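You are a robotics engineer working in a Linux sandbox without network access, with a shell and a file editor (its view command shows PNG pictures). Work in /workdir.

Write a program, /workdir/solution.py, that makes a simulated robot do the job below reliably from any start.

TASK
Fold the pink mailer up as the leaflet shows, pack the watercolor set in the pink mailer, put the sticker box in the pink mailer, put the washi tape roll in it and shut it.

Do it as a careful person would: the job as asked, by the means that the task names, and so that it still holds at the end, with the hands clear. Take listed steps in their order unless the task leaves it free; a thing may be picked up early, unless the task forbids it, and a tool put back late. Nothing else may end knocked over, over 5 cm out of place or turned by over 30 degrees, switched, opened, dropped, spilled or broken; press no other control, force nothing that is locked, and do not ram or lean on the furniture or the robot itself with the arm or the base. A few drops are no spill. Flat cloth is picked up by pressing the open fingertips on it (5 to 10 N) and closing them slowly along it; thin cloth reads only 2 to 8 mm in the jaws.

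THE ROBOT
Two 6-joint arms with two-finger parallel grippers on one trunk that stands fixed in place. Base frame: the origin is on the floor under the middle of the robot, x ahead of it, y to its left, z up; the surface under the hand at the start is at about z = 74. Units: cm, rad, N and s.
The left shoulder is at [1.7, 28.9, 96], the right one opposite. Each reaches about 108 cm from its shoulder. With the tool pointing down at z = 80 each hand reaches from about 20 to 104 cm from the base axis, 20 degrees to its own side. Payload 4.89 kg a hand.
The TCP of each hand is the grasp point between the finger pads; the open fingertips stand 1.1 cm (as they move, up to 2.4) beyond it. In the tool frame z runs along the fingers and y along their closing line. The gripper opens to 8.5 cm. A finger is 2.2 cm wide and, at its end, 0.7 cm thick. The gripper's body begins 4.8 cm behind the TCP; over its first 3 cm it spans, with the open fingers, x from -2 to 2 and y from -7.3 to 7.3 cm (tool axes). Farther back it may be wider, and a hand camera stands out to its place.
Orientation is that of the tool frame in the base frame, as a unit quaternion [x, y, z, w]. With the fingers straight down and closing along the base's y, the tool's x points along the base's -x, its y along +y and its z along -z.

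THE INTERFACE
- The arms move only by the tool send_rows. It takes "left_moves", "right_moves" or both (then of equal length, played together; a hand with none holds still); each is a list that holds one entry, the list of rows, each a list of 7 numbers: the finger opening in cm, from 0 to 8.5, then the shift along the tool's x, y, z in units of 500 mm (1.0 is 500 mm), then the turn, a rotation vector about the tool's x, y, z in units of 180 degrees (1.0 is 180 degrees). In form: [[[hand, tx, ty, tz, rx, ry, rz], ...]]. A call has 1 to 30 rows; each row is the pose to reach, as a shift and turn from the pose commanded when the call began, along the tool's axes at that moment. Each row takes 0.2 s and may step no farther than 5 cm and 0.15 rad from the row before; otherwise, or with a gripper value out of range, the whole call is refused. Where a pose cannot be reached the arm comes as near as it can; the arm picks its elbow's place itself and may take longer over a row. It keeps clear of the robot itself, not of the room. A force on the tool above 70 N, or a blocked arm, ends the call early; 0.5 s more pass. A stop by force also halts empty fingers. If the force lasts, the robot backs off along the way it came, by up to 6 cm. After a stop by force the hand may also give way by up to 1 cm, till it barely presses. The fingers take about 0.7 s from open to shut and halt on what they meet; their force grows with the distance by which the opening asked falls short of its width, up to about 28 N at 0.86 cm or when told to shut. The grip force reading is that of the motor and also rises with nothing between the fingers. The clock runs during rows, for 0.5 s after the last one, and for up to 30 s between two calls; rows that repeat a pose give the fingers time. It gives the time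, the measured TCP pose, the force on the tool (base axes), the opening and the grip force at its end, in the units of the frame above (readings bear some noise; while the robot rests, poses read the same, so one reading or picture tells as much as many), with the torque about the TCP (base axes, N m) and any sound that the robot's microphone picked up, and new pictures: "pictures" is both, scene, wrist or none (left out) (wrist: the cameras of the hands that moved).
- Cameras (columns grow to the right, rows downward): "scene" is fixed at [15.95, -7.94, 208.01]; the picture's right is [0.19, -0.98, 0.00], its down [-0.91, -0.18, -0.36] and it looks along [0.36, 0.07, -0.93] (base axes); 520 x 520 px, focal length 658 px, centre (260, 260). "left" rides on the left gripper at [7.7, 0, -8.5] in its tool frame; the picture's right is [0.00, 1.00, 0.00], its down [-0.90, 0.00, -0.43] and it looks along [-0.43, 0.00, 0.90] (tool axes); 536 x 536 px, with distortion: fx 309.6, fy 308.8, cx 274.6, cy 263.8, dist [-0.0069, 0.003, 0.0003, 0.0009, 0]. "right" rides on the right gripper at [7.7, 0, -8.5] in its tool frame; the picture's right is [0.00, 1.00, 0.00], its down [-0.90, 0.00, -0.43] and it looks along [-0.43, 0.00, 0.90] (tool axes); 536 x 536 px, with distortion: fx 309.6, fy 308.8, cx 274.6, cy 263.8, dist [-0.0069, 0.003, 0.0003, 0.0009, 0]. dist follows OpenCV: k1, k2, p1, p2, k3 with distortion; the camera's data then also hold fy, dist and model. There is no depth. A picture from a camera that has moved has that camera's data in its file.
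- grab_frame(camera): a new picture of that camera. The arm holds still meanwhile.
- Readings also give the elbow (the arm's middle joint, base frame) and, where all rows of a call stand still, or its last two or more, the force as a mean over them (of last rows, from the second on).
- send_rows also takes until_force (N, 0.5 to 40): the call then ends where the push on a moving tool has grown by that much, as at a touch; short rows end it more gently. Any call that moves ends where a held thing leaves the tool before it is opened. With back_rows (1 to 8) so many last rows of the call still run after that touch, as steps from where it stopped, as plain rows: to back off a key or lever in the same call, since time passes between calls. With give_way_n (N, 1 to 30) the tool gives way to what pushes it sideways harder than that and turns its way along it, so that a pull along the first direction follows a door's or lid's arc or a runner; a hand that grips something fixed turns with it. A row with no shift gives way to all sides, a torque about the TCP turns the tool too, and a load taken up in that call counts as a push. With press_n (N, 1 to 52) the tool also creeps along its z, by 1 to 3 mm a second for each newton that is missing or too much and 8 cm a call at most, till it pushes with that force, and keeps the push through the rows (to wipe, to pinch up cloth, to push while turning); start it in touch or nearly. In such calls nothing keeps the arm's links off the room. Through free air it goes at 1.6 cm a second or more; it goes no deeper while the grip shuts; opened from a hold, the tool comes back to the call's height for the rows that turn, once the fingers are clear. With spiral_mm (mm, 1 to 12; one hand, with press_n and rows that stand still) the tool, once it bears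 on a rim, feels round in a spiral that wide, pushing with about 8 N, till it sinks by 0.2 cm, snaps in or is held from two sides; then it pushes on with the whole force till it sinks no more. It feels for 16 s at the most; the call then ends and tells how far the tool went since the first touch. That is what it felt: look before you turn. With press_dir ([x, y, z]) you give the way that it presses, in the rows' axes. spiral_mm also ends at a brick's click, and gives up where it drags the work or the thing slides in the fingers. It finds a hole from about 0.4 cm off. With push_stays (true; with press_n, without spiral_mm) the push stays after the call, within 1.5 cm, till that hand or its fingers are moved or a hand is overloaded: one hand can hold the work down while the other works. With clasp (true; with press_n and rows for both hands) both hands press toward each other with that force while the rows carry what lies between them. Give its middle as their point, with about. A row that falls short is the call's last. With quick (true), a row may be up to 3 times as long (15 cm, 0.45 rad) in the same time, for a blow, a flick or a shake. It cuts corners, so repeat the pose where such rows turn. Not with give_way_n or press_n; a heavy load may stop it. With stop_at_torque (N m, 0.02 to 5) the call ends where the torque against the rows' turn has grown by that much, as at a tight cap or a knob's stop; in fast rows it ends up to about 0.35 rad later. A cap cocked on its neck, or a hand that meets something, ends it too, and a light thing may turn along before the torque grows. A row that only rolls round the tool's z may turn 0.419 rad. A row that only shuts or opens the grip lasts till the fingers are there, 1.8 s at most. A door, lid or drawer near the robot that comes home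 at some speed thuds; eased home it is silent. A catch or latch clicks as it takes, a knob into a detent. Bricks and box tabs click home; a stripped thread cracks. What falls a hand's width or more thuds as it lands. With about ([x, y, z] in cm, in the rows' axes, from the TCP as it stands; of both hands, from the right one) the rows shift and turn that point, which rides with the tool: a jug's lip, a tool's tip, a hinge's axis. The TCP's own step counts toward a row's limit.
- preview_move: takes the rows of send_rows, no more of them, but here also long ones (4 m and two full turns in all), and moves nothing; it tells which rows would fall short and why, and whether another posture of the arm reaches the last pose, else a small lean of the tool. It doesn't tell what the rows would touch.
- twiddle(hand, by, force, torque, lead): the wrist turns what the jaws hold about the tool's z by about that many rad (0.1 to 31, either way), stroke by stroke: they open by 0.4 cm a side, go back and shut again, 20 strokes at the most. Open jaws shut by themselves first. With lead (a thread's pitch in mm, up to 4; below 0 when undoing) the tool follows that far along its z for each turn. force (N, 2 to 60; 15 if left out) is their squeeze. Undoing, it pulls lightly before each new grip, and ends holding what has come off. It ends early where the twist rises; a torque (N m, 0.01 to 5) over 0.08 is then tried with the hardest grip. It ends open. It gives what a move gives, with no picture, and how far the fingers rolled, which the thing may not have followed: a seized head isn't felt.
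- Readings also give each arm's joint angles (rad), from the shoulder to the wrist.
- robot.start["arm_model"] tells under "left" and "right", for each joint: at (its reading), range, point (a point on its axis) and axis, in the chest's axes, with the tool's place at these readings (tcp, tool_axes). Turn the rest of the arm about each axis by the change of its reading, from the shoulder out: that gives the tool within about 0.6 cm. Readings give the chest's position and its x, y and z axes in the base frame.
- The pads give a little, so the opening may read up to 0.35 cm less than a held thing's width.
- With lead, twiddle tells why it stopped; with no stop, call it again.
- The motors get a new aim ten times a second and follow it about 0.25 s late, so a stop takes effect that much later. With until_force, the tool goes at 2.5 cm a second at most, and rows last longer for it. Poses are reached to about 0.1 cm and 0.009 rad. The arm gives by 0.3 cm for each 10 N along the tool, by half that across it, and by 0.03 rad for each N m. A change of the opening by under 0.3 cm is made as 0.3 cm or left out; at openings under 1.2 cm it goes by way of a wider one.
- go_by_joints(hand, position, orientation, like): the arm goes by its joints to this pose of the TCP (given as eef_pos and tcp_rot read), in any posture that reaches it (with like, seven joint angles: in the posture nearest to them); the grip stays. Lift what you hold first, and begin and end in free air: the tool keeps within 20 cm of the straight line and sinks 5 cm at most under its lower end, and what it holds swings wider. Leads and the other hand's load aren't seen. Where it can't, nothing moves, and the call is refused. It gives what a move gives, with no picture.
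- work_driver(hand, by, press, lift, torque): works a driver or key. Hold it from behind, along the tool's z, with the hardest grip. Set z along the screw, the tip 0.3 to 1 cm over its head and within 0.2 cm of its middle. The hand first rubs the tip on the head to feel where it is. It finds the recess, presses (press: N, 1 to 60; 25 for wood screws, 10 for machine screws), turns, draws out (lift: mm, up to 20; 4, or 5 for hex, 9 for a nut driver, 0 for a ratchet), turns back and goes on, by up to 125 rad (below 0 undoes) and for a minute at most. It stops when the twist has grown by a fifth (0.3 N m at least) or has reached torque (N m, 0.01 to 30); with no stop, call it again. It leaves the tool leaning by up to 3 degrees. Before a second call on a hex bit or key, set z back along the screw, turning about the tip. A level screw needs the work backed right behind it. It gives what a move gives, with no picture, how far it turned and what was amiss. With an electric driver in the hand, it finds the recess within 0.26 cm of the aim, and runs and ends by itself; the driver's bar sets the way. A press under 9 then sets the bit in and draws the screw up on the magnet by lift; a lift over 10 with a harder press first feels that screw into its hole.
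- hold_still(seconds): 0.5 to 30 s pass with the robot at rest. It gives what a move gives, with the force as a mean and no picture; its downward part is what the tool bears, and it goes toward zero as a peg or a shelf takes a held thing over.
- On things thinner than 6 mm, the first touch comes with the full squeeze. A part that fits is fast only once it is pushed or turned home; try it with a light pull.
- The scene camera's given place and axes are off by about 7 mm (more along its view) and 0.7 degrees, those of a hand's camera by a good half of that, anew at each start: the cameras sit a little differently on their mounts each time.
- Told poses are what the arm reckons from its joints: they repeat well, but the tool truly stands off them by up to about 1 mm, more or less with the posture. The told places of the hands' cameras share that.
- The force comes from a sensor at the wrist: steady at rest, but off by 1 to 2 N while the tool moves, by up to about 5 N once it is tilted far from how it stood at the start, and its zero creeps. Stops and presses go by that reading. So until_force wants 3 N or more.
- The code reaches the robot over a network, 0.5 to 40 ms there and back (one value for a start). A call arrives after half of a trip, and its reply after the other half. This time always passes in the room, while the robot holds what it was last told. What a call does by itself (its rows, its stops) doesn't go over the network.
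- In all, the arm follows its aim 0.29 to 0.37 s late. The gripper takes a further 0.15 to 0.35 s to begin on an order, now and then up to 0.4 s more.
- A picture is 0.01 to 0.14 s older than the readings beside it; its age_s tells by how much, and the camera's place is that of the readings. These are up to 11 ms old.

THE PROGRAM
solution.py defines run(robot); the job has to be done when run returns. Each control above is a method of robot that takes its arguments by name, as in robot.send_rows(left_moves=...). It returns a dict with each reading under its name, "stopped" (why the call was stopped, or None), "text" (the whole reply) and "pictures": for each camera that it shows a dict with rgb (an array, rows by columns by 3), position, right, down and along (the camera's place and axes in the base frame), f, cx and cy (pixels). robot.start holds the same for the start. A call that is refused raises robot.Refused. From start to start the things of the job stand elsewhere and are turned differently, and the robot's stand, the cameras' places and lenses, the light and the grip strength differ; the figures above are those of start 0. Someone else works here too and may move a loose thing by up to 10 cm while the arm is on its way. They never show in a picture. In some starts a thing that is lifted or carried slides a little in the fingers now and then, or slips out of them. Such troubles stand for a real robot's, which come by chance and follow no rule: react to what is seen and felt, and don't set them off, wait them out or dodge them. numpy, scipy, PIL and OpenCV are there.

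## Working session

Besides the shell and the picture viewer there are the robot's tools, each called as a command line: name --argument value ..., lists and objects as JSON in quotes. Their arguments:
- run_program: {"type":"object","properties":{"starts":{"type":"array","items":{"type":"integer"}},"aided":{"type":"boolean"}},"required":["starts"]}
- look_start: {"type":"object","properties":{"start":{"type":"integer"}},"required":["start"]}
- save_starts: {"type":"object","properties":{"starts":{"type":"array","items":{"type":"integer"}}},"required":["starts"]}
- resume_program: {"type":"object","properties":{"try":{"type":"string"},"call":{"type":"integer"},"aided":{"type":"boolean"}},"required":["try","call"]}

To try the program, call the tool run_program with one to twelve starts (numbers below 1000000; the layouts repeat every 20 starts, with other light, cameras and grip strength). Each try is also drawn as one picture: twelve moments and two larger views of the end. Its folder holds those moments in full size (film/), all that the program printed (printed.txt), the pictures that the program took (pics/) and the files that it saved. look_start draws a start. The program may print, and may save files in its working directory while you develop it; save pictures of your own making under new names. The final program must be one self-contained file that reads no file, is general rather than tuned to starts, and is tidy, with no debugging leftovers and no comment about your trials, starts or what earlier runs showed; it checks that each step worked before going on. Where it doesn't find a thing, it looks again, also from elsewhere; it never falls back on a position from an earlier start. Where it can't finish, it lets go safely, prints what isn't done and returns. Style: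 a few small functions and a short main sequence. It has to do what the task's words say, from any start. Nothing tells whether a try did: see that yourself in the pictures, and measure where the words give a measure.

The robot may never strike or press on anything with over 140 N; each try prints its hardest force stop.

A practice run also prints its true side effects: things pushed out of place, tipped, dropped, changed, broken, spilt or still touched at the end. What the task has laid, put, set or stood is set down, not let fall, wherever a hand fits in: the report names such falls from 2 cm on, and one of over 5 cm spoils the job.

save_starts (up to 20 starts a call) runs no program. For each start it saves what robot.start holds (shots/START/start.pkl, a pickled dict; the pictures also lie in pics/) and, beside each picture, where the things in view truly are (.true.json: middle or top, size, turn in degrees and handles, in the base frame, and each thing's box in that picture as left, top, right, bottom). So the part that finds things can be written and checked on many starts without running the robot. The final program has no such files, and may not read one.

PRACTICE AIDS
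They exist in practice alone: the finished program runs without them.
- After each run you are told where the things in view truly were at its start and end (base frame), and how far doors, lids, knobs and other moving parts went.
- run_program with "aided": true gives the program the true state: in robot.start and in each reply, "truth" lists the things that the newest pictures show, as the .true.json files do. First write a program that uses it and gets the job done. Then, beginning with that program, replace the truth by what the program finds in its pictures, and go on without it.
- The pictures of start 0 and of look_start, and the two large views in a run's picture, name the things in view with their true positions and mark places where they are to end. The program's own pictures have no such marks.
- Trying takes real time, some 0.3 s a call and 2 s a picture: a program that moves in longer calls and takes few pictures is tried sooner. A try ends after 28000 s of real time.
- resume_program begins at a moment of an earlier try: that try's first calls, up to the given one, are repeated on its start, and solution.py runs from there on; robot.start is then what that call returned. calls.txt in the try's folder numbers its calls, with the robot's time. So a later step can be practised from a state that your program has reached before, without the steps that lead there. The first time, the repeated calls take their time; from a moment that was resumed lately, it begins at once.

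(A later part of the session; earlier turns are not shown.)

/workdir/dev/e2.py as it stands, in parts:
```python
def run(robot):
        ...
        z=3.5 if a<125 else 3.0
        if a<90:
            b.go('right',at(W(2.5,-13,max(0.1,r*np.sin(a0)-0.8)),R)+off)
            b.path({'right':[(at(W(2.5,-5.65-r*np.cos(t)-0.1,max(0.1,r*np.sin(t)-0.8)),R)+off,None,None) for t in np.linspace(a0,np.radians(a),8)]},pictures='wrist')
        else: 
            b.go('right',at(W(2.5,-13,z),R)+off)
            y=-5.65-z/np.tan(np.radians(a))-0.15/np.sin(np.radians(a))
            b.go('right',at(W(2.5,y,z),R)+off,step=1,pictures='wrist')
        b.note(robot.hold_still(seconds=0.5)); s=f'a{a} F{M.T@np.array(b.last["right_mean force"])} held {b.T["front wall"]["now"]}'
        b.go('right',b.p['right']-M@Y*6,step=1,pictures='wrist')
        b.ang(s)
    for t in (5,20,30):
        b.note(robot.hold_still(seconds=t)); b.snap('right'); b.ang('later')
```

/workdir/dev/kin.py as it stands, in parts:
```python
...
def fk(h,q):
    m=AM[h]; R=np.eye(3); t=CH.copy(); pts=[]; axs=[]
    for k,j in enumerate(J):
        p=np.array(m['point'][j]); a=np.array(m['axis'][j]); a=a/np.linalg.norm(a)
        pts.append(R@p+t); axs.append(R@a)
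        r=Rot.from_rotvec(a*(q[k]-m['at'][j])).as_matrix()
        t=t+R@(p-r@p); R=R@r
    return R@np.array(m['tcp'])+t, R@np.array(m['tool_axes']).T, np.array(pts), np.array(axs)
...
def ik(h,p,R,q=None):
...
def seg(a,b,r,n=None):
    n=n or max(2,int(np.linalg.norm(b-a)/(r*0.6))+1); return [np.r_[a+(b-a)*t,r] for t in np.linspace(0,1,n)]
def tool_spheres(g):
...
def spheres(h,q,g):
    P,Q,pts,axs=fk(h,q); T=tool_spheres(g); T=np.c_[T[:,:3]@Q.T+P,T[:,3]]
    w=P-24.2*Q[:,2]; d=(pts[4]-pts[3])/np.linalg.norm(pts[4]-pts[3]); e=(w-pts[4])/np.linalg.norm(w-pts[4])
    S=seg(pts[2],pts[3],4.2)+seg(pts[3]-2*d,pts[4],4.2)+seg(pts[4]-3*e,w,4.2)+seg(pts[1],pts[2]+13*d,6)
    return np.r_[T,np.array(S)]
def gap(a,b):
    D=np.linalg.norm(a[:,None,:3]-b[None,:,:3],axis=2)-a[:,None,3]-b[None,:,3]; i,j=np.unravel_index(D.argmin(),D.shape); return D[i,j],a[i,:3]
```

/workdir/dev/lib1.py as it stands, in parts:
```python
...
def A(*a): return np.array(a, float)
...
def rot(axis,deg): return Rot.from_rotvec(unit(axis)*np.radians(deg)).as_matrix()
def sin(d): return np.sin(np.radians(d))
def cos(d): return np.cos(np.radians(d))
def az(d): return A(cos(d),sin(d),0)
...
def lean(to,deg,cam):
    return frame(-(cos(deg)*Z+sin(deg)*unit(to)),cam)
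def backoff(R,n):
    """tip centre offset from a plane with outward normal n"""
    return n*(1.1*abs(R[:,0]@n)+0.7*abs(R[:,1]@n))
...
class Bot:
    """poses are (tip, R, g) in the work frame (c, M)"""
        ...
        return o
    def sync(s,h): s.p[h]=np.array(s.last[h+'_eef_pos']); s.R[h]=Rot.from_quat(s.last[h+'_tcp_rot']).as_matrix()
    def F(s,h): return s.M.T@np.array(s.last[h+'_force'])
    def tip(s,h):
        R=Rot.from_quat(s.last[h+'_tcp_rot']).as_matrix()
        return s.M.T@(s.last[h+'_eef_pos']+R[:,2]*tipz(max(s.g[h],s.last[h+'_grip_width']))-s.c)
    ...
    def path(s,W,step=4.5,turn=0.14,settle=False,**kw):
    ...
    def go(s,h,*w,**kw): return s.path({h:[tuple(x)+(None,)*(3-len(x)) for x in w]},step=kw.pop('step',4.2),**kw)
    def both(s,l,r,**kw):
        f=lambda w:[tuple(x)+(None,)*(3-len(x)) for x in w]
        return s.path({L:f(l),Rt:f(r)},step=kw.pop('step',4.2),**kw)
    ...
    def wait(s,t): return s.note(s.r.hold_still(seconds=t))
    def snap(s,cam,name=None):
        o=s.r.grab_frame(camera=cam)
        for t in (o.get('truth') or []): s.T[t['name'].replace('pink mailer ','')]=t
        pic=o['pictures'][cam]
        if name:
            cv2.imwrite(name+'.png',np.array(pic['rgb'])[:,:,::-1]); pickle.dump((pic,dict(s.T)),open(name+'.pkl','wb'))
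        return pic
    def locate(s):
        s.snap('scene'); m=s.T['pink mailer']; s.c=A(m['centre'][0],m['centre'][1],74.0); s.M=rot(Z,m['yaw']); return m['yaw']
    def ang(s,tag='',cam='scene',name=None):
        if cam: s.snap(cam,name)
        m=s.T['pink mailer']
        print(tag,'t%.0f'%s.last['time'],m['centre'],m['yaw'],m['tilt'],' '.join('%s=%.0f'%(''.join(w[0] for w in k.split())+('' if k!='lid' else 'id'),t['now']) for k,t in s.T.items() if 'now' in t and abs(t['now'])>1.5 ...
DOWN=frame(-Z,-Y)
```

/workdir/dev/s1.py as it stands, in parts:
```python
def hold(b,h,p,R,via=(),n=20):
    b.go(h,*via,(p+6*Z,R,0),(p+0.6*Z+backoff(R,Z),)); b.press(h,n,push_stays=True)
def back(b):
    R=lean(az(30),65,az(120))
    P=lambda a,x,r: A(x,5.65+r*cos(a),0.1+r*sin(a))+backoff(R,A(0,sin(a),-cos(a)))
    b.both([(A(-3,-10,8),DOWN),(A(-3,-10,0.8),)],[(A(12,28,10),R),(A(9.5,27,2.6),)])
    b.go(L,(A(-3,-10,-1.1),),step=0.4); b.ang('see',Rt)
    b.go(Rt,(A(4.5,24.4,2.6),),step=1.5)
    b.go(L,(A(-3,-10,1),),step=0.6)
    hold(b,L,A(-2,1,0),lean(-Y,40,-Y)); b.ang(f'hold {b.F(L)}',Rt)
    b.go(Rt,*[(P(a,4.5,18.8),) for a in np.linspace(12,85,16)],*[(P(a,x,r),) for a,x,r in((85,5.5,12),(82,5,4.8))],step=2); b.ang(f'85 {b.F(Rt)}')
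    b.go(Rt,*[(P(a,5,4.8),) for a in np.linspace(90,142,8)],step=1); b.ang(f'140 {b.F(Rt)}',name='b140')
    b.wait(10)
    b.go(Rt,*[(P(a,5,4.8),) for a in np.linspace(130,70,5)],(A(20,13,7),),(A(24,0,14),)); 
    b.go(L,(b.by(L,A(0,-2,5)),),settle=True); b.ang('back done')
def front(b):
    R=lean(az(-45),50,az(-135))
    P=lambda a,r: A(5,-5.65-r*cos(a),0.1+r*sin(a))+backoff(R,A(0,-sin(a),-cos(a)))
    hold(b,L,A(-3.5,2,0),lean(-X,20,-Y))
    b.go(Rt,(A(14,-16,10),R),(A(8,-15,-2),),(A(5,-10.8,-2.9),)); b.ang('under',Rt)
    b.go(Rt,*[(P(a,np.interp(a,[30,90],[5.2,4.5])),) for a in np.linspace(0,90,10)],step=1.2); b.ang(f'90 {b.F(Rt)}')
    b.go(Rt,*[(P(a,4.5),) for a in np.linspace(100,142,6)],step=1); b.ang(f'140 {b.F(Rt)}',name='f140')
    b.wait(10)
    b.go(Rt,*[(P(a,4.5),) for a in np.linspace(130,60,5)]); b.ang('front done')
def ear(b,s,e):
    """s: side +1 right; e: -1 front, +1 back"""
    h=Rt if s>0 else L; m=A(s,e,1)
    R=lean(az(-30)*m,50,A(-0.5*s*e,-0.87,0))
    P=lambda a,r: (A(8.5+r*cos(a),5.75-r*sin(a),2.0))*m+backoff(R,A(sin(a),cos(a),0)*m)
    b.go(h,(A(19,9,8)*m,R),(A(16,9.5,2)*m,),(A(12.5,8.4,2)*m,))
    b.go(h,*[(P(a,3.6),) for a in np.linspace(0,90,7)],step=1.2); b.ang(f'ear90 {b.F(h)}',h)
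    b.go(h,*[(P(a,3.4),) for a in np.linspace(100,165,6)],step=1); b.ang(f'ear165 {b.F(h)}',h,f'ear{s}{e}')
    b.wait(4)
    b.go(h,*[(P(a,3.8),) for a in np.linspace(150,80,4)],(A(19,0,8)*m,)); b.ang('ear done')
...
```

resume_program --try "020_start4" --call 9 --aided true

```text
start 4: the program ran to its end; ended at 55 s after 21 calls; force stops 0; side effects: fm box is still touched; picture: runs/022_start4/film.png
truly, at the start (base frame, cm): pink mailer middle [57.0, -1.8, 74.1], turned -63.0 degrees; watercolor set middle [68.1, 25.9, 74.8], turned -90.0 degrees; pink mailer inside top [57.3, -1.6, 74.3], turned -63.0 degrees; sticker box middle [48.5, -35.1, 74.8], turned 113.0 degrees; washi tape roll middle [47.4, -25.3, 74.8], turned 26.0 degrees; yellow painting t-shirt middle [64.7, -58.0, 76.2], its own corners (two of the hem, then the upper outer ends) [[59.6, -60.3, 74.3], [65.1, -57.4, 74.2], [67.9, -64.2, 74.1], [60.3, -46.5, 74.1]], the middle of its top edge [69.2, -54.5, 74.2], 22% lying open; pink mailer left back ear middle [59.8, 12.0, 74.1], turned to 0.0 degrees (shut 90.0, open 0.0); pink mailer left wall top middle [49.9, 12.2, 74.1], turned to 0.0 degrees (shut 90.0, open 0.0); pink mailer left outer wall middle [51.5, 9.0, 74.1], turned to -0.0 degrees (shut 90.0, open 0.0); pink mailer left inner wall middle [48.3, 15.4, 74.1], turned to 0.0 degrees (shut 90.0, open 0.0); pink mailer left lid wing middle [68.1, 15.2, 74.1], turned to 0.0 degrees (shut 90.0, open 0.0); pink mailer back wall middle [64.9, 2.3, 74.1], turned to -0.0 degrees (shut 90.0, open 0.0); pink mailer lid middle [72.7, 6.2, 74.1], turned to -0.0 degrees (shut 90.0, open 0.0); pink mailer left front ear middle [44.2, 4.1, 74.1], turned to -0.0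 degrees (shut 90.0, open 0.0); pink mailer right inner wall middle [65.7, -18.9, 74.1], turned to 0.0 degrees (shut 90.0, open 0.0); pink mailer tuck flap middle [80.2, 10.0, 74.1], turned to -0.0 degrees (shut 90.0, open 0.0)
truly, at the end (base frame, cm): pink mailer middle [42.4, 0.2, 74.1], turned -91.0 degrees; watercolor set middle [68.1, 25.9, 74.8], turned -90.0 degrees; pink mailer inside top [42.8, 0.2, 74.3], turned -91.0 degrees; sticker box middle [48.5, -35.1, 74.8], turned 113.0 degrees; washi tape roll middle [46.8, -25.8, 74.8], turned 37.0 degrees; pink mailer back wall middle [49.0, 0.1, 77.3], turned to 73.3 degrees (shut 90.0, open 0.0); pink mailer left back ear middle [49.1, 11.1, 77.1], turned to 0.0 degrees (shut 90.0, open 0.0); pink mailer left outer wall middle [42.5, 12.3, 74.2], turned to 0.0 degrees (shut 90.0, open 0.0); pink mailer left wall top middle [42.6, 15.9, 74.2], turned to 0.0 degrees (shut 90.0, open 0.0); pink mailer front wall middle [33.6, 0.2, 74.1], turned to -1.4 degrees (shut 90.0, open 0.0); pink mailer lid middle [52.3, 0.1, 85.4], turned to -8.4 degrees (shut 90.0, open 0.0); pink mailer left front ear middle [33.8, 11.2, 74.1], turned to 0.0 degrees (shut 90.0, open 0.0); pink mailer left lid wing middle [52.4, 10.2, 85.4], turned to 0.0 degrees (shut 90.0, open 0.0); pink mailer left inner wall middle [42.6, 19.4, 74.2], turned to 0.0 degrees (shut 90.0, open 0.0); pink mailer right front ear middle [33.6, -10.8, 74.1], turned to 0.0 degrees (shut 90.0, open 0.0); pink mailer right back ear middle [48.9, -10.9, 77.1], turned to 0.0 degrees (shut 90.0, open 0.0)
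truly, parts that move: pink mailer left back ear turns from 90 (shut) to 0 (open) degrees: 0 at the start, 0 to 0 on the way, 0 at the end; pink mailer left wall top turns from 90 (shut) to 0 (open) degrees: 0 at the start, 0 to 0 on the way, 0 at the end; pink mailer left outer wall turns from 90 (shut) to 0 (open) degrees: -0 at the start, -0 to -0 on the way, 0 at the end; pink mailer left inner wall turns from 90 (shut) to 0 (open) degrees: 0 at the start, 0 to 0 on the way, 0 at the end; pink mailer left lid wing turns from 90 (shut) to 0 (open) degrees: 0 at the start, 0 to 0 on the way, 0 at the end; pink mailer back wall turns from 90 (shut) to 0 (open) degrees: -0 at the start, -0.9 to 132.2 on the way, 73.3 at the end; pink mailer lid turns from 90 (shut) to 0 (open) degrees: -0 at the start, -21.5 to 7 on the way, -8.4 at the end; pink mailer left front ear turns from 90 (shut) to 0 (open) degrees: -0 at the start, -0 to -0 on the way, 0 at the end
see t18 [42.8, 0.0, 74.9] -90.0 13 
hold [-3.5  1.8 19.5] t24 [42.8, 0.2, 74.1] -89.0 0 bw=10 lid=7
85 [-0.5  2.1  1.3] t30 [42.7, 0.2, 74.1] -89.0 0 bw=80
140 [-1.4 10.2  6. ] t32 [42.5, 0.1, 74.1] -90.0 0 bw=131 lid=-20
back done t48 [42.4, 0.2, 74.1] -91.0 0 bw=73 lid=-8
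SHORT right 19.2 ["right hand out of reach, approached as far as the arm can: row 13 (row 13: the arm would meet the robot's body; short by 1.3 cm and 0.14 rad)", "right joints allow a turn about the tool's z of: [1.571, -4.363]"]
```

```bash
cd /workdir/dev; python3 - <<'EOF'
s=open('s1.py').read()
s=s.replace("R=lean(az(30),65,az(120))","R=lean(az(30),65,az(-60))")
s=s.replace("hold(b,L,A(-2,1,0),lean(-Y,40,-Y))","hold(b,L,A(-2,-0.7,0),lean(-Y,40,-Y),n=30)").replace("(82,5,4.8)","(83,4.5,5.2)").replace("(P(a,5,4.8),) for a in np.linspace(90,142,8)","(P(a,4.5,5.2),) for a in np.linspace(90,145,8)")
s=s.replace("R=lean(az(-45),50,az(-135))","R=lean(az(-35),55,az(-125))")
open('s1.py','w').write(s)
EOF
./mk lib1.py s1.py
```

```text
(no output)
```

resume_program --try "020_start4" --call 9 --aided true

```text
start 4: the program ran to its end; ended at 51 s after 21 calls; force stops 0; side effects: fm box is still touched; picture: runs/023_start4/film.png
truly, at the start (base frame, cm): pink mailer middle [57.0, -1.8, 74.1], turned -63.0 degrees; watercolor set middle [68.1, 25.9, 74.8], turned -90.0 degrees; pink mailer inside top [57.3, -1.6, 74.3], turned -63.0 degrees; sticker box middle [48.5, -35.1, 74.8], turned 113.0 degrees; washi tape roll middle [47.4, -25.3, 74.8], turned 26.0 degrees; yellow painting t-shirt middle [64.7, -58.0, 76.2], its own corners (two of the hem, then the upper outer ends) [[59.6, -60.3, 74.3], [65.1, -57.4, 74.2], [67.9, -64.2, 74.1], [60.3, -46.5, 74.1]], the middle of its top edge [69.2, -54.5, 74.2], 22% lying open; pink mailer left back ear middle [59.8, 12.0, 74.1], turned to 0.0 degrees (shut 90.0, open 0.0); pink mailer left wall top middle [49.9, 12.2, 74.1], turned to 0.0 degrees (shut 90.0, open 0.0); pink mailer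 left outer wall middle [51.5, 9.0, 74.1], turned to -0.0 degrees (shut 90.0, open 0.0); pink mailer left inner wall middle [48.3, 15.4, 74.1], turned to 0.0 degrees (shut 90.0, open 0.0); pink mailer left lid wing middle [68.1, 15.2, 74.1], turned to 0.0 degrees (shut 90.0, open 0.0); pink mailer back wall middle [64.9, 2.3, 74.1], turned to -0.0 degrees (shut 90.0, open 0.0); pink mailer lid middle [72.7, 6.2, 74.1], turned to -0.0 degrees (shut 90.0, open 0.0); pink mailer left front ear middle [44.2, 4.1, 74.1], turned to -0.0 degrees (shut 90.0, open 0.0); pink mailer right inner wall middle [65.7, -18.9, 74.1], turned to 0.0 degrees (shut 90.0, open 0.0); pink mailer tuck flap middle [80.2, 10.0, 74.1], turned to -0.0 degrees (shut 90.0, open 0.0)
truly, at the end (base frame, cm): pink mailer middle [42.4, 0.1, 74.1], turned -90.0 degrees; watercolor set middle [68.1, 25.9, 74.8], turned -90.0 degrees; pink mailer inside top [42.8, 0.1, 74.3], turned -90.0 degrees; sticker box middle [48.5, -35.1, 74.8], turned 113.0 degrees; washi tape roll middle [46.8, -25.8, 74.8], turned 37.0 degrees; pink mailer back wall middle [48.8, 0.1, 77.3], turned to 76.9 degrees (shut 90.0, open 0.0); pink mailer left back ear middle [48.8, 11.1, 77.2], turned to -1.0 degrees (shut 90.0, open 0.0); pink mailer left outer wall middle [42.4, 12.2, 74.2], turned to 0.0 degrees (shut 90.0, open 0.0); pink mailer left wall top middle [42.4, 15.8, 74.2], turned to 0.0 degrees (shut 90.0, open 0.0); pink mailer front wall middle [33.5, 0.1, 74.1], turned to -1.5 degrees (shut 90.0, open 0.0); pink mailer lid middle [51.4, 0.1, 85.7], turned to -6.5 degrees (shut 90.0, open 0.0); pink mailer left lid wing middle [51.4, 10.2, 85.7], turned to 0.0 degrees (shut 90.0, open 0.0); pink mailer left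 front ear middle [33.6, 11.1, 74.1], turned to 0.0 degrees (shut 90.0, open 0.0); pink mailer left inner wall middle [42.4, 19.3, 74.2], turned to 0.0 degrees (shut 90.0, open 0.0); pink mailer right inner wall middle [42.4, -19.1, 74.2], turned to 0.0 degrees (shut 90.0, open 0.0); pink mailer right front ear middle [33.7, -10.9, 74.1], turned to 0.0 degrees (shut 90.0, open 0.0)
truly, parts that move: pink mailer left back ear turns from 90 (shut) to 0 (open) degrees: 0 at the start, -4.3 to 0 on the way, -1 at the end; pink mailer left wall top turns from 90 (shut) to 0 (open) degrees: 0 at the start, 0 to 0 on the way, 0 at the end; pink mailer left outer wall turns from 90 (shut) to 0 (open) degrees: -0 at the start, -0 to -0 on the way, 0 at the end; pink mailer left inner wall turns from 90 (shut) to 0 (open) degrees: 0 at the start, 0 to 0 on the way, 0 at the end; pink mailer left lid wing turns from 90 (shut) to 0 (open) degrees: 0 at the start, 0 to 0 on the way, 0 at the end; pink mailer back wall turns from 90 (shut) to 0 (open) degrees: -0 at the start, -1 to 136.9 on the way, 76.9 at the end; pink mailer lid turns from 90 (shut) to 0 (open) degrees: -0 at the start, -18.7 to 7.1 on the way, -6.5 at the end; pink mailer left front ear turns from 90 (shut) to 0 (open) degrees: -0 at the start, -0 to -0 on the way, 0 at the end
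see t16 [42.8, 0.0, 74.9] -90.0 13 
hold [-4.2 -0.8 29.4] t22 [42.7, 0.2, 74.1] -89.0 0 bw=10 lid=7
85 [-0.7  1.9  1.2] t28 [42.7, 0.2, 74.1] -89.0 0 bw=81
140 [-0.1 10.5  6.6] t30 [42.6, 0.1, 74.1] -90.0 0 lbe=-3 rbe=-3 bw=136 lid=-17
back done t45 [42.4, 0.1, 74.1] -90.0 0 bw=77 lid=-6
SHORT right 20.1 ["right hand out of reach, approached as far as the arm can: row 6 (row 6: the arm would meet the robot's body; short by 2.0 cm and 0.105 rad)", "right joints allow a turn about the tool's z of: [3.665, -2.269]"]
```

```bash
cd /workdir/dev; cat > e5.py <<'EOF'
def prev(b,h,ws):
    rows=[]
    for t,R in ws:
        R=b.M@R; p=b.c+b.M@t-R[:,2]*2.4
        rows.append([0.]+list(map(float,b.R[h].T@(p-b.p[h])/50))+list(map(float,Rot.from_matrix(b.R[h].T@R).as_rotvec()/np.pi)))
    return b.r.preview_move(**{h+'_moves':[rows]})
def run(robot):
    b=Bot(robot); b.c=A(41.35,0,74); b.M=rot(Z,-90)
    b.both([(A(-35,15,25),DOWN,0)],[(A(5,0,15),DOWN,0)])
    o=prev(b,Rt,[(A(5,-11,-2.5),lean(az(-30),55,az(-120)))]); print(o.keys(),o['text'][:600])
    o=prev(b,Rt,[(A(5,-11,-2.5),DOWN)]); print(o['text'][:300]); ok=o['text']
    for tip in(A(5,-11,-2.5),A(5,-14,8),A(19.5,-5,-1.5),A(13,9,2),A(5,3,2)):
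        print(tip)
        for ln in(35,45,55,65):
            s=''
            for a in(15,0,-15,-30,-45,-60,-75,-90,-105,-120,-135):
                t=prev(b,Rt,[(tip+4*Z,lean(az(a),ln,az(a-90) if a>-60 else az(a+90))),(tip,lean(az(a),ln,az(a-90) if a>-60 else az(a+90)))])['text']
                s+=' %d%s'%(a,'b' if 'body' in t else '-' if 'short by' in t else '+')
            print(' ',ln,s)
    b.snap('scene','sc')
EOF
./mk lib1.py e5.py
```

```text
(no output)
```

run_program --starts '[4]'

```text
start 4: the program ran to its end; ended at 11 s after 224 calls; force stops 0; side effects: none; picture: runs/024_start4/film.png
truly, at the start (base frame, cm): pink mailer middle [57.0, -1.8, 74.1], turned -63.0 degrees; watercolor set middle [68.1, 25.9, 74.8], turned -90.0 degrees; pink mailer inside top [57.3, -1.6, 74.3], turned -63.0 degrees; sticker box middle [48.5, -35.1, 74.8], turned 113.0 degrees; washi tape roll middle [47.4, -25.3, 74.8], turned 26.0 degrees; yellow painting t-shirt middle [64.7, -58.0, 76.2], its own corners (two of the hem, then the upper outer ends) [[59.6, -60.3, 74.3], [65.1, -57.4, 74.2], [67.9, -64.2, 74.1], [60.3, -46.5, 74.1]], the middle of its top edge [69.2, -54.5, 74.2], 22% lying open; pink mailer left back ear middle [59.8, 12.0, 74.1], turned to 0.0 degrees (shut 90.0, open 0.0); pink mailer left wall top middle [49.9, 12.2, 74.1], turned to 0.0 degrees (shut 90.0, open 0.0); pink mailer left outer wall middle [51.5, 9.0, 74.1], turned to -0.0 degrees (shut 90.0, open 0.0); pink mailer left inner wall middle [48.3, 15.4, 74.1], turned to 0.0 degrees (shut 90.0, open 0.0); pink mailer left lid wing middle [68.1, 15.2, 74.1], turned to 0.0 degrees (shut 90.0, open 0.0); pink mailer back wall middle [64.9, 2.3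, 74.1], turned to -0.0 degrees (shut 90.0, open 0.0); pink mailer lid middle [72.7, 6.2, 74.1], turned to -0.0 degrees (shut 90.0, open 0.0); pink mailer left front ear middle [44.2, 4.1, 74.1], turned to -0.0 degrees (shut 90.0, open 0.0); pink mailer right inner wall middle [65.7, -18.9, 74.1], turned to 0.0 degrees (shut 90.0, open 0.0); pink mailer tuck flap middle [80.2, 10.0, 74.1], turned to -0.0 degrees (shut 90.0, open 0.0)
truly, at the end (base frame, cm): pink mailer middle [57.0, -1.8, 74.1], turned -63.0 degrees; watercolor set middle [68.1, 25.9, 74.8], turned -90.0 degrees; pink mailer inside top [57.3, -1.6, 74.3], turned -63.0 degrees; sticker box middle [48.5, -35.1, 74.8], turned 113.0 degrees; washi tape roll middle [47.4, -25.3, 74.8], turned 26.0 degrees; pink mailer front wall middle [49.1, -5.8, 74.1], turned to 0.0 degrees (shut 90.0, open 0.0); pink mailer left front ear middle [44.2, 4.1, 74.1], turned to -0.0 degrees (shut 90.0, open 0.0); pink mailer right front ear middle [54.1, -15.5, 74.1], turned to -0.0 degrees (shut 90.0, open 0.0); pink mailer left outer wall middle [51.5, 9.0, 74.1], turned to -0.0 degrees (shut 90.0, open 0.0); pink mailer left wall top middle [49.9, 12.2, 74.1], turned to 0.0 degrees (shut 90.0, open 0.0); pink mailer left inner wall middle [48.3, 15.4, 74.1], turned to 0.0 degrees (shut 90.0, open 0.0); cup lid middle [56.2, 44.0, 75.1], turned 90.0 degrees; pink mailer right outer wall middle [62.4, -12.5, 74.1], turned to -0.0 degrees (shut 90.0, open 0.0); cup lid middle [64.4, 44.0, 75.1], turned 90.0 degrees; cup lid middle [48.0, 44.0, 75.1], turned 90.0 degrees; pink mailer back wall middle [64.9, 2.3, 74.1], turned to -0.0 degrees (shut 90.0, open 0.0)
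truly, parts that move: pink mailer left back ear turns from 90 (shut) to 0 (open) degrees: 0 at the start, 0 to 0 on the way, 0 at the end; pink mailer left wall top turns from 90 (shut) to 0 (open) degrees: 0 at the start, 0 to 0 on the way, 0 at the end; pink mailer left outer wall turns from 90 (shut) to 0 (open) degrees: -0 at the start, -0 to -0 on the way, -0 at the end; pink mailer left inner wall turns from 90 (shut) to 0 (open) degrees: 0 at the start, 0 to 0 on the way, 0 at the end; pink mailer left lid wing turns from 90 (shut) to 0 (open) degrees: 0 at the start, 0 to 0 on the way, 0 at the end; pink mailer back wall turns from 90 (shut) to 0 (open) degrees: -0 at the start, -0 to -0 on the way, -0 at the end; pink mailer lid turns from 90 (shut) to 0 (open) degrees: -0 at the start, -0 to -0 on the way, -0 at the end; pink mailer left front ear turns from 90 (shut) to 0 (open) degrees: -0 at the start, -0 to -0 on the way, -0 at the end
dict_keys(['stopped', 'text', 'right hand would fall short', 'pictures']) right hand would fall short: row 1 (row 1: the arm would meet the robot's body; short by 4.2 cm and 0.209 rad; no clear posture reaches the last pose from here; it does with the tool turned by [0.209, 0.0, 0.157] rad about the base axes)
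every row is in reach
[  5.  -11.   -2.5]
  35  15+ 0+ -15+ -30+ -45+ -60+ -75+ -90+ -105+ -120+ -135+
  45  15+ 0+ -15b -30b -45b -60b -75b -90b -105+ -120+ -135+
  55  15+ 0b -15b -30b -45b -60b -75b -90b -105b -120b -135b
  65  15+ 0b -15b -30b -45b -60b -75b -90b -105b -120b -135b
[  5. -14.   8.]
  35  15+ 0+ -15+ -30+ -45+ -60+ -75+ -90+ -105+ -120+ -135+
  45  15+ 0+ -15b -30b -45b -60+ -75+ -90+ -105+ -120+ -135+
  55  15+ 0b -15b -30b -45b -60+ -75+ -90+ -105+ -120+ -135+
  65  15+ 0b -15b -30b -45b -60b -75b -90+ -105+ -120+ -135+
[19.5 -5.  -1.5]
  35  15+ 0+ -15b -30b -45b -60b -75b -90+ -105+ -120+ -135+
  45  15+ 0+ -15b -30b -45b -60b -75b -90b -105+ -120+ -135+
  55  15+ 0+ -15b -30b -45b -60b -75b -90b -105b -120+ -135+
  65  15+ 0+ -15b -30b -45b -60b -75b -90b -105b -120b -135+
[13.  9.  2.]
  35  15+ 0+ -15+ -30+ -45+ -60+ -75+ -90+ -105+ -120+ -135+
  45  15+ 0+ -15+ -30+ -45+ -60+ -75+ -90+ -105+ -120+ -135+
  55  15+ 0+ -15+ -30+ -45+ -60+ -75+ -90+ -105+ -120+ -135+
  65  15+ 0+ -15+ -30+ -45+ -60+ -75+ -90+ -105+ -120+ -135+
[5. 3. 2.]
  35  15+ 0+ -15+ -30+ -45+ -60+ -75+ -90+ -105+ -120+ -135+
  45  15+ 0+ -15+ -30+ -45+ -60+ -75+ -90+ -105+ -120+ -135+
  55  15+ 0+ -15+ -30+ -45+ -60b -75b -90b -105+ -120+ -135+
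  65  15+ 0+ -15+ -30+ -45+ -60b -75b -90b -105b -120+ -135+
```

```bash
cd /workdir/dev
python3 - <<'EOF'
s=open('s1.py').read()
a=s.index('def front(b)'); e=s.index('def ear(b')
s=s[:a]+'''HOOK=lean(-Y,35,-Y); U=-HOOK[:,2]; FACE=-HOOK[:,0]
def front(b):
    P=lambda a,r: A(5,-5.65-r*cos(a),0.1+r*sin(a))-1.1*FACE
    hold(b,L,A(-3.5,2,0),lean(-X,20,-Y))
    t=P(0,6.45)-2.2*U
    b.go(Rt,(A(14,-12,10),HOOK),(t+A(0,-2,4),),(t+A(0,-1.8,-1),),(t-1.2*Z,)); b.ang('under',Rt)
    b.go(Rt,(t+1.5*Z,),*[(P(a,6.45)-2.2*U,) for a in (25,35,45,55)],*[(P(a,r),) for a,r in((70,4.5),(80,4.8),(90,5))],step=1.0); b.ang(f'90 {b.F(Rt)}')
    b.go(Rt,*[(P(a,5),) for a in np.linspace(100,146,6)],step=1); b.ang(f'140 {b.F(Rt)}',name='f140')
    b.wait(10)
    b.go(Rt,*[(P(a,5),) for a in np.linspace(130,60,5)],(A(14,-13,9),)); b.ang('front done')
def side(b,s):
    h=Rt if s>0 else L; m=A(s,1,1); g=5.5
    Q=lambda a,r=12.3: (A(8.83+r*cos(a)+g/2+0.8,-5.1,r*sin(a))-2.2*U-1.1*FACE)*m
    W=lambda x,y,z,g=g: (A(x+g/2,y,z)*m,None,g)
    b.go(h,(Q(0)+A(0,-2,12),HOOK,g),(Q(0)+A(0,-2,3),),(Q(0)+A(0,-1.8,-1),),(Q(0)-1.2*Z,))
    b.go(h,*[(Q(a),) for a in np.linspace(0,88,12)],step=1.2); b.ang(f'up {b.F(h)}',h,f'up{s}')
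    b.go(h,W(10,-3,11),W(9.7,0.8,11.3),W(8.5,0.8,11.3),W(6.5,0.8,10.3),W(5.2,0.8,8.8),W(4.7,0.8,7.4),step=1); b.ang(f'over {b.F(h)}',h,f'over{s}')
    b.go(h,W(4.7,1,3.4),step=0.7); b.ang(f'down {b.F(h)}',h,f'down{s}')
    o=b.go(h,W(4.3,1,3.4,5),W(5.1,1,3.4,4),W(6.1,1,3.4,3),W(7.1,1,3.4,2),W(7.7,1,3.4,1.3),W(8.2,1,3.4,0.5),(),(),(),step=0.5); b.ang(f'pinch {b.F(h)} {b.last[h+"_grip_width"]} {[l for l in o["text"].split(chr(10)) if "sound" in l or "heard" in l]}',h,f'pinch{s}')
    b.go(h,(None,None,3),(),(),(A(8.5,-2,14)*m,)); b.ang('side done',h,f'side{s}')
'''+s[e:]
s=s[:s.index('def run(')]+'''def run(robot):
    b=Bot(robot); b.locate(); front(b); ear(b,1,-1); ear(b,1,1); side(b,1)
'''
open('s1.py','w').write(s)
EOF
./mk lib1.py s1.py; tail -8 ../runs/023_start4/calls.txt | tr '\n' ';'
```

```text
23 40.7 s hold_still;24 43.9 s send_rows;25 45.4 s send_rows;26 45.4 s grab_frame;27 45.5 s grab_frame;28 47.7 s send_rows;29 49.3 s send_rows;30 51.2 s send_rows;
```

resume_program --try "023_start4" --call 26 --aided true

```text
start 4: the program ran to its end; ended at 52 s after 4 calls; force stops 0; side effects: fm box is still touched; picture: runs/025_start4/film.png
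truly, at the start (base frame, cm): pink mailer middle [57.0, -1.8, 74.1], turned -63.0 degrees; watercolor set middle [68.1, 25.9, 74.8], turned -90.0 degrees; pink mailer inside top [57.3, -1.6, 74.3], turned -63.0 degrees; sticker box middle [48.5, -35.1, 74.8], turned 113.0 degrees; washi tape roll middle [47.4, -25.3, 74.8], turned 26.0 degrees; yellow painting t-shirt middle [64.7, -58.0, 76.2], its own corners (two of the hem, then the upper outer ends) [[59.6, -60.3, 74.3], [65.1, -57.4, 74.2], [67.9, -64.2, 74.1], [60.3, -46.5, 74.1]], the middle of its top edge [69.2, -54.5, 74.2], 22% lying open; pink mailer left back ear middle [59.8, 12.0, 74.1], turned to 0.0 degrees (shut 90.0, open 0.0); pink mailer left wall top middle [49.9, 12.2, 74.1], turned to 0.0 degrees (shut 90.0, open 0.0); pink mailer left outer wall middle [51.5, 9.0, 74.1], turned to -0.0 degrees (shut 90.0, open 0.0); pink mailer left inner wall middle [48.3, 15.4, 74.1], turned to 0.0 degrees (shut 90.0, open 0.0); pink mailer left lid wing middle [68.1, 15.2, 74.1], turned to 0.0 degrees (shut 90.0, open 0.0); pink mailer back wall middle [64.9, 2.3, 74.1], turned to -0.0 degrees (shut 90.0, open 0.0); pink mailer lid middle [72.7, 6.2, 74.1], turned to -0.0 degrees (shut 90.0, open 0.0); pink mailer left front ear middle [44.2, 4.1, 74.1], turned to -0.0 degrees (shut 90.0, open 0.0); pink mailer right inner wall middle [65.7, -18.9, 74.1], turned to 0.0 degrees (shut 90.0, open 0.0); pink mailer tuck flap middle [80.2, 10.0, 74.1], turned to -0.0 degrees (shut 90.0, open 0.0)
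truly, at the end (base frame, cm): pink mailer middle [42.4, 0.1, 74.1], turned -90.0 degrees; watercolor set middle [68.1, 25.9, 74.8], turned -90.0 degrees; pink mailer inside top [42.8, 0.1, 74.3], turned -90.0 degrees; sticker box middle [48.5, -35.1, 74.8], turned 113.0 degrees; washi tape roll middle [46.8, -25.8, 74.8], turned 37.0 degrees; pink mailer back wall middle [48.8, 0.1, 77.3], turned to 76.9 degrees (shut 90.0, open 0.0); pink mailer left back ear middle [48.8, 11.1, 77.2], turned to -1.0 degrees (shut 90.0, open 0.0); pink mailer left outer wall middle [42.4, 12.2, 74.2], turned to 0.0 degrees (shut 90.0, open 0.0); pink mailer left wall top middle [42.4, 15.8, 74.2], turned to 0.0 degrees (shut 90.0, open 0.0); pink mailer front wall middle [33.5, 0.1, 74.1], turned to -1.5 degrees (shut 90.0, open 0.0); pink mailer lid middle [51.4, 0.1, 85.7], turned to -6.5 degrees (shut 90.0, open 0.0); pink mailer left lid wing middle [51.4, 10.2, 85.7], turned to 0.0 degrees (shut 90.0, open 0.0); pink mailer left front ear middle [33.6, 11.1, 74.1], turned to 0.0 degrees (shut 90.0, open 0.0); pink mailer right front ear middle [33.7, -10.9, 74.1], turned to 0.0 degrees (shut 90.0, open 0.0); pink mailer left inner wall middle [42.4, 19.3, 74.2], turned to 0.0 degrees (shut 90.0, open 0.0); pink mailer right back ear middle [48.8, -10.9, 77.2], turned to -1.0 degrees (shut 90.0, open 0.0)
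truly, parts that move: pink mailer left back ear turns from 90 (shut) to 0 (open) degrees: 0 at the start, -4.3 to 0 on the way, -1 at the end; pink mailer left wall top turns from 90 (shut) to 0 (open) degrees: 0 at the start, 0 to 0 on the way, 0 at the end; pink mailer left outer wall turns from 90 (shut) to 0 (open) degrees: -0 at the start, -0 to -0 on the way, 0 at the end; pink mailer left inner wall turns from 90 (shut) to 0 (open) degrees: 0 at the start, 0 to 0 on the way, 0 at the end; pink mailer left lid wing turns from 90 (shut) to 0 (open) degrees: 0 at the start, 0 to 0 on the way, 0 at the end; pink mailer back wall turns from 90 (shut) to 0 (open) degrees: -0 at the start, -1 to 136.9 on the way, 76.9 at the end; pink mailer lid turns from 90 (shut) to 0 (open) degrees: -0 at the start, -18.7 to 7.1 on the way, -6.5 at the end; pink mailer left front ear turns from 90 (shut) to 0 (open) degrees: -0 at the start, -0 to -0 on the way, 0 at the end
SHORT right 20.2 ["right hand out of reach, approached as far as the arm can: row 8 (row 8: the arm would meet the robot's body; short by 0.7 cm and 0.052 rad)", "right joints allow a turn about the tool's z of: [2.967, -2.967]"]
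```

```bash
cd /workdir/dev; cat >> kin.py <<'EOF'
def body_gap(h,q,g=0):
    P,Q,pts,axs=fk(h,q); T=tool_spheres(g); T=np.c_[T[:,:3]@Q.T+P,T[:,3]]
    w=P-24.2*Q[:,2]; d=(pts[4]-pts[3])/np.linalg.norm(pts[4]-pts[3]); e=(w-pts[4])/np.linalg.norm(w-pts[4])
    W=np.r_[T,np.array(seg(pts[3]-2*d,pts[4],4.2)+seg(pts[4]-3*e,w,4.2))]
    own=np.array(seg(pts[1],pts[2]+13*d,5.5)+seg(pts[0],pts[1]+2*d,6)+seg(pts[0]-[0,0,14],pts[0],6.5))
    return gap(W,own)[0], W, pts
EOF
python3 - <<'EOF'
import sys; sys.path.insert(0,'/workdir/dev')
from kin import *; from lib1 import *
import re
lines=open('/workdir/runs/024_start4/printed.txt').read().split('\n')[2:]
c=A(41.35,0,74); M=rot(Z,-90); out=[]
qs,_,_=ik('right',c+M@A(5,0,17.4),M@DOWN)
for l in lines:
    if l.startswith('['): tip=np.array(l.strip('[] ').split(),float); continue
    w=l.split()
    if not w: continue
    for t in w[1:]:
        a=int(t[:-1]); R=M@lean(az(a),int(w[0]),az(a-90) if a>-60 else az(a+90))
        q,ok,mg=ik('right',c+M@tip-R[:,2]*2.4,R,qs); g,W,pts=body_gap('right',q)
        low=W[np.argmin(W[:,0]-W[:,3])]
        out.append((t[-1],g,q[2],low[0]-low[3],low[1],low[2],a,int(w[0]),tip[0]))
for k in 'b+':
    print(k)
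    for o in sorted([o for o in out if o[0]==k],key=lambda o:o[1]*(1 if k=='+' else -1))[:14]: print('  ',np.array(o[1:]))
EOF
```

```text
b
   [  23.7    2.     5.4    2.8   91.1 -135.    65.     5. ]
   [  22.3    2.     6.    -0.2   92.6 -135.    55.     5. ]
   [  20.8    2.2   10.8   -7.    79.3 -105.    65.     5. ]
   [  20.6    2.1    1.1   -4.4   87.3 -120.    65.     5. ]
   [  19.5    2.2    2.3   -5.9   89.1 -120.    55.     5. ]
   [  19.     2.3   -1.4  -10.9   80.6 -105.    65.     5. ]
   [  17.5    2.3    0.2  -11.1   84.3 -105.    55.     5. ]
   [ 15.9   2.3  12.  -11.7  82.2 -90.   55.    5. ]
   [ 15.2   2.3  -1.7 -14.5  74.7 -90.   65.    5. ]
   [ 15.    2.4  -0.4 -15.1  80.  -90.   55.    5. ]
   [ 14.9   2.2  11.1 -10.7  76.7 -90.   65.    5. ]
   [ 14.5   2.5   1.6 -15.2  84.6 -90.   45.    5. ]
   [  12.9    2.4    3.7  -17.4   80.3 -120.    65.    19.5]
   [ 11.2   2.4  13.  -15.6  80.9 -75.   55.    5. ]
+
   [  1.5   2.8  10.7 -26.4  98.2   0.   45.    5. ]
   [  2.1   2.7  -0.4 -22.3  86.9 -60.   55.    5. ]
   [  2.6   2.8   6.  -23.9  97.  -30.   35.    5. ]
   [  2.7   2.8   8.3 -24.5  98.6 -15.   35.    5. ]
   [  3.9   2.7   4.2 -22.6  96.4 -45.   35.    5. ]
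   [  4.    2.7  18.4 -49.1  94.4   0.   45.   19.5]
   [  4.    2.7   7.  -24.4  87.4 -90.   35.   19.5]
   [  4.3   2.7  19.4 -47.1  95.7   0.   35.   19.5]
   [  4.5   2.7  11.2 -24.5 100.9   0.   35.    5. ]
   [  4.7   2.7  18.2 -51.   92.9   0.   55.   19.5]
   [  4.8   2.7  16.2 -27.2 100.3  15.   55.    5. ]
   [  4.9   2.7  17.9 -28.4  99.4  15.   65.    5. ]
   [  5.5   2.7   0.9 -21.8  91.9 -60.   45.    5. ]
   [  5.8   2.6  15.3 -25.7 101.7  15.   45.    5. ]
```

```bash
cd /workdir/dev; cat > fitbody.py <<'EOF'
from kin import *; from lib1 import *
lines=open('/workdir/runs/024_start4/printed.txt').read().split('\n')[2:]
c=A(41.35,0,74); M=rot(Z,-90); D=[]
qs,_,_=ik('right',c+M@A(5,0,17.4),M@DOWN)
for l in lines:
    if l.startswith('['): tip=np.array(l.strip('[] ').split(),float); continue
    w=l.split()
    for t in w[1:]:
        a=int(t[:-1]); R=M@lean(az(a),int(w[0]),az(a-90) if a>-60 else az(a+90))
        q,ok,mg=ik('right',c+M@tip-R[:,2]*2.4,R,qs); g,W,pts=body_gap('right',q)
        D.append((t[-1]=='b',g,np.r_[W,seg(pts[2],pts[3],4.2)],q[2]))
y=np.array([d[0] for d in D]); G=np.array([d[1] for d in D]); E=np.array([d[3] for d in D])
def boxgap(W,xb,z1): return np.min(np.hypot(np.maximum(W[:,0]-xb,0),np.maximum(W[:,2]-z1,0))-W[:,3])
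best=[]
for xb in range(4,22):
  for z1 in range(74,100):
    B=np.array([boxgap(d[2],xb,z1) for d in D])
    for t in np.arange(0,5,.5): best.append((np.sum(((B<0)|(G<t))!=y),xb,z1,t))
print(sorted(best)[:12], y.sum())
EOF
python3 fitbody.py
```

```text
[(np.int64(4), 15, 80, np.float64(1.0)), (np.int64(4), 15, 80, np.float64(1.5)), (np.int64(5), 15, 80, np.float64(0.5)), (np.int64(5), 15, 80, np.float64(2.0)), (np.int64(5), 15, 80, np.float64(2.5)), (np.int64(5), 15, 81, np.float64(1.0)), (np.int64(5), 15, 81, np.float64(1.5)), (np.int64(5), 16, 79, np.float64(1.0)), (np.int64(5), 16, 79, np.float64(1.5)), (np.int64(5), 16, 80, np.float64(1.0)), (np.int64(5), 16, 80, np.float64(1.5)), (np.int64(6), 15, 79, np.float64(1.0))] 72
```

```bash
cd /workdir/dev; cat > dry.py <<'EOF'
"""kinematic dry run: python3 dry.py edge 'code using b' files..."""
import sys,traceback,numpy as np,kin,pickle
from scipy.spatial.transform import Rotation as Rot
class Fake:
    class Refused(Exception): pass
    def __init__(s,edge,y0=0):
        s.q={h:kin.q0(h) for h in('left','right')}; s.g={h:8.5 for h in s.q}; s.t=0; s.edge=edge; s.m=[edge+3.35,y0,74.1]; s.yaw=-90
        s.cmd={h:kin.fk(h,s.q[h])[:2] for h in s.q}; s.start=s.reply(); s.calls=0; s.lim=dict(arm=1.0,own=2.5,beam=1.0,joint=0.1,table=0.3)
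    def reply(s):
        o={'stopped':None,'text':'','time':s.t,'pictures':{c:{'rgb':np.zeros((4,4,3),np.uint8)} for c in('scene','left','right')},'truth':[{'name':'pink mailer','centre':s.m,'yaw':s.yaw,'tilt':0}]}
        for h in s.q:
            o[h+'_eef_pos']=s.cmd[h][0].copy(); o[h+'_tcp_rot']=Rot.from_matrix(s.cmd[h][1]).as_quat(); o[h+'_force']=np.zeros(3); o[h+'_grip_width']=s.g[h]; o[h+'_mean force']=np.zeros(3)
        return o
    def grab_frame(s,camera): return s.reply()
    def hold_still(s,seconds): s.t+=seconds; return s.reply()
    def send_rows(s,**k):
        s.calls+=1; hs=[h for h in s.q if h+'_moves' in k]; c0=dict(s.cmd); n=len(k[hs[0]+'_moves'][0]); worst={}
        def w(key,v,i,info=''):
            if v<s.lim[key.split()[0]] and (key not in worst or v<worst[key][0]): worst[key]=(round(float(v),2),i,info)
        for i in range(n):
            for h in hs:
                r=k[h+'_moves'][0][i]; p=c0[h][0]+c0[h][1]@np.array(r[1:4])*50; R=c0[h][1]@Rot.from_rotvec(np.array(r[4:])*np.pi).as_matrix()
                if np.linalg.norm(p-s.cmd[h][0])>5 or Rot.from_matrix(R.T@s.cmd[h][1]).magnitude()>0.15: worst['STEP '+h]=(i,)
                q,ok,mg=kin.ik(h,p,R,s.q[h])
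                if np.abs(q-s.q[h]).max()>0.5: worst['JUMP '+h]=(i,np.round(q-s.q[h],1))
                s.q[h]=q; s.cmd[h]=(p,R); s.g[h]=r[0]
                if not ok: worst['UNREACH '+h]=(i,)
                w('joint '+h,mg,i,np.round(q,1)); g,W,pts=kin.body_gap(h,q,r[0]); w('own '+h,g,i)
                w('beam '+h,np.min(np.hypot(np.maximum(W[:,0]-15,0),np.maximum(W[:,2]-80,0))-W[:,3]),i)
                V=W[W[:,3]>0.9]; w('table '+h,np.min(np.hypot(np.maximum(s.edge-V[:,0],0),np.maximum(V[:,2]-74,0))-V[:,3]),i)
            d,pt=kin.gap(*[kin.spheres(h,s.q[h],s.g[h]) for h in s.q]); w('arm',d,i,np.round([-(pt[1]-s.m[1]),pt[0]-s.m[0],pt[2]-74]))
        s.t+=n*0.2+0.5
        if worst:
            fr=[f'{f.name}:{f.lineno}' for f in traceback.extract_stack() if f.filename=='prog' and f.name not in('path','go','both','press')]
            print('>'.join(fr),f'n={n}',worst)
        return s.reply()
if __name__=='__main__':
    src=''.join(open(f).read() for f in sys.argv[3:]); G={}; exec(compile(src,'prog','exec'),G)
    G['print']=lambda *a,**k:None; G['Bot'].snap=lambda s,c,n=None:None
    for e in sys.argv[1].split(','):
        r=Fake(float(e)); G['robot']=r; G['b']=G['Bot'](r); G['b'].locate(); print('edge',e); exec(sys.argv[2],G); print('time %.0f calls %d'%(r.t,r.calls))
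EOF
sed -i 's/b.go(Rt,(A(14,-12,10),HOOK),(t+A(0,-2,4),)/b.go(Rt,(A(20,6,14),HOOK),(A(10,-8,10),),(t+A(0,-2,4),)/' s1.py
python3 dry.py 38 'b.both([(A(-12,13,8),DOWN,0)],[(A(12,13,8),DOWN,0)]);back(b);front(b);ear(b,1,-1);ear(b,1,1);side(b,1)' lib1.py s1.py; wc -l lib1.py
```

```text
edge 38
front:109 n=22 {'beam right': (-2.1, 19, '')}
front:110 n=15 {'beam right': (-1.68, 0, '')}
ear:129 n=13 {'joint right': (0.02, 2, array([ 0.3, -0.1,  2.8,  3.1,  1.4,  0.2])), 'own right': (-1.0, 2, '')}
ear:133 n=7 {'joint right': (0.01, 6, array([-0.3,  0.3,  2.9,  3.4,  0.7,  0.3])), 'own right': (-1.06, 6, '')}
side:118 n=13 {'joint right': (-0.07, 8, array([0.3, 0.4, 2.9, 4. , 1.7, 0.2])), 'own right': (-3.52, 10, ''), 'beam right': (0.26, 12, '')}
side:119 n=23 {'joint right': (0.01, 4, array([0.2, 0.8, 2.8, 4.3, 1.7, 0.2])), 'own right': (-1.49, 0, '')}
time 103 calls 31
88 lib1.py
```

```bash
cd /workdir/dev
python3 - <<'EOF'
s=open('s1.py').read()
s=s[:s.index('HOOK=lean')]+'''HOOK=lean(-Y,33,-Y); U=-HOOK[:,2]; FACE=-HOOK[:,0]
def front(b):
    R=lean(-Y,35,X); u=-R[:,2]; f=np.cross(u,X)
    P=lambda a,r: A(5,-5.65-r*cos(a),0.1+r*sin(a))-0.75*f
    hold(b,L,A(-3.5,2,0),lean(-X,20,-Y))
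    t=P(0,6.45)-2.2*u
    b.go(Rt,(A(18,4,14),DOWN),(A(6,-8,10),R),(t+A(0,-1.8,4),),(t+A(0,-1.6,-0.7),),(t-1.0*Z,)); b.ang('under',Rt)
    b.go(Rt,(t+1.5*Z,),*[(P(a,6.45)-2.2*u,) for a in (25,35,45,55)],*[(P(a,r),) for a,r in((70,4.5),(80,4.8),(90,5))],step=1.0); b.ang(f'90 {b.F(Rt)}')
    b.go(Rt,*[(P(a,5),) for a in np.linspace(100,146,6)],step=1); b.ang(f'140 {b.F(Rt)}',name='f140')
    b.wait(10)
    b.go(Rt,*[(P(a,5),) for a in np.linspace(130,70,4)],(A(6,-10,10),)); b.ang('front done')
def ear(b,s,e):
    """s: side +1 right; e: -1 front, +1 back"""
    h=Rt if s>0 else L; m=A(s,e,1)
    R=lean(az(-30)*m,50,A(-0.5*s*e,-0.87,0))
    P=lambda a,r: (A(8.5+r*cos(a),5.75-r*sin(a),2.0))*m+backoff(R,A(sin(a),cos(a),0)*m)
    if e<0: b.go(h,(A(8,7,11)*m,DOWN),(A(10,10,9)*m,R),(A(14,10,2)*m,),(A(12.5,8.6,2)*m,))
    else: b.go(h,(A(17,3,7)*m,),(A(17.5,10,3)*m,R),(A(15,10,2)*m,),(A(12.5,8.6,2)*m,))
    b.go(h,*[(P(a,3.6),) for a in np.linspace(0,90,7)],step=1.2); b.ang(f'ear90 {b.F(h)}',h)
    b.go(h,*[(P(a,3.4),) for a in np.linspace(100,165,6)],step=1); b.ang(f'ear165 {b.F(h)}',h,f'ear{s}{e}')
    b.wait(4)
    b.go(h,*[(P(a,3.8),) for a in np.linspace(150,80,4)],(A(12,2,8)*m,)); b.ang('ear done')
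def side(b,s):
    h=Rt if s>0 else L; m=A(s,1,1); g=5.5
    Q=lambda x,y,z: (A(x+0.8,y,z)-2.2*U-1.1*FACE)*m
    W=lambda x,y,z,g=g: (A(x+g/2,y,z)*m,None,g)
    t=Q(14,-5.7,0)
    b.go(h,(A(13,0,10)*m,DOWN),(t+A(0,-1.8,9),HOOK),(t+A(0,-1.8,3),),(t+A(0,-1.6,-0.7),),(t-1.0*Z,))
    b.go(h,(Q(14,-5.7,3),),(Q(14,-5.2,7),),*[(Q(8.83+12.3*cos(a),-5.1,12.3*sin(a)),) for a in(65,75,86)],step=1.2); b.ang(f'up {b.F(h)}',h,f'up{s}')
    b.go(h,W(10.3,-3,11,0),W(10,0.8,11.3,0),W(10,0.8,11.3,2),W(10,0.8,11.3,4),W(10,0.8,11.3),W(8.5,0.8,11.3),W(6.5,0.8,10.3),W(5.2,0.8,8.8),W(4.7,0.8,7.4),step=1); b.ang(f'over {b.F(h)}',h,f'over{s}')
    b.go(h,W(4.7,1,3.4),step=0.7); b.ang(f'down {b.F(h)}',h,f'down{s}')
    o=b.go(h,W(4.3,1,3.4,5),W(5.1,1,3.4,4),W(6.1,1,3.4,3),W(7.1,1,3.4,2),W(7.7,1,3.4,1.3),W(8.2,1,3.4,0.5),(),(),(),step=0.5); b.ang(f'pinch {b.F(h)} {b.last[h+"_grip_width"]} {[l for l in o["text"].split(chr(10)) if "sound" in l or "heard" in l]}',h,f'pinch{s}')
    b.go(h,(None,None,3),(),(),(A(8.5,-2,14)*m,)); b.ang('side done',h,f'side{s}')
def run(robot):
    b=Bot(robot); b.locate(); front(b); ear(b,1,-1); ear(b,1,1); side(b,1)
'''
open('s1.py','w').write(s)
EOF
python3 dry.py 38 'b.both([(A(-12,13,8),DOWN,0)],[(A(12,13,8),DOWN,0)]);back(b);front(b);ear(b,1,-1);ear(b,1,1);side(b,1)' lib1.py s1.py; ./mk lib1.py s1.py
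```

```text
edge 38
time 106 calls 31
```

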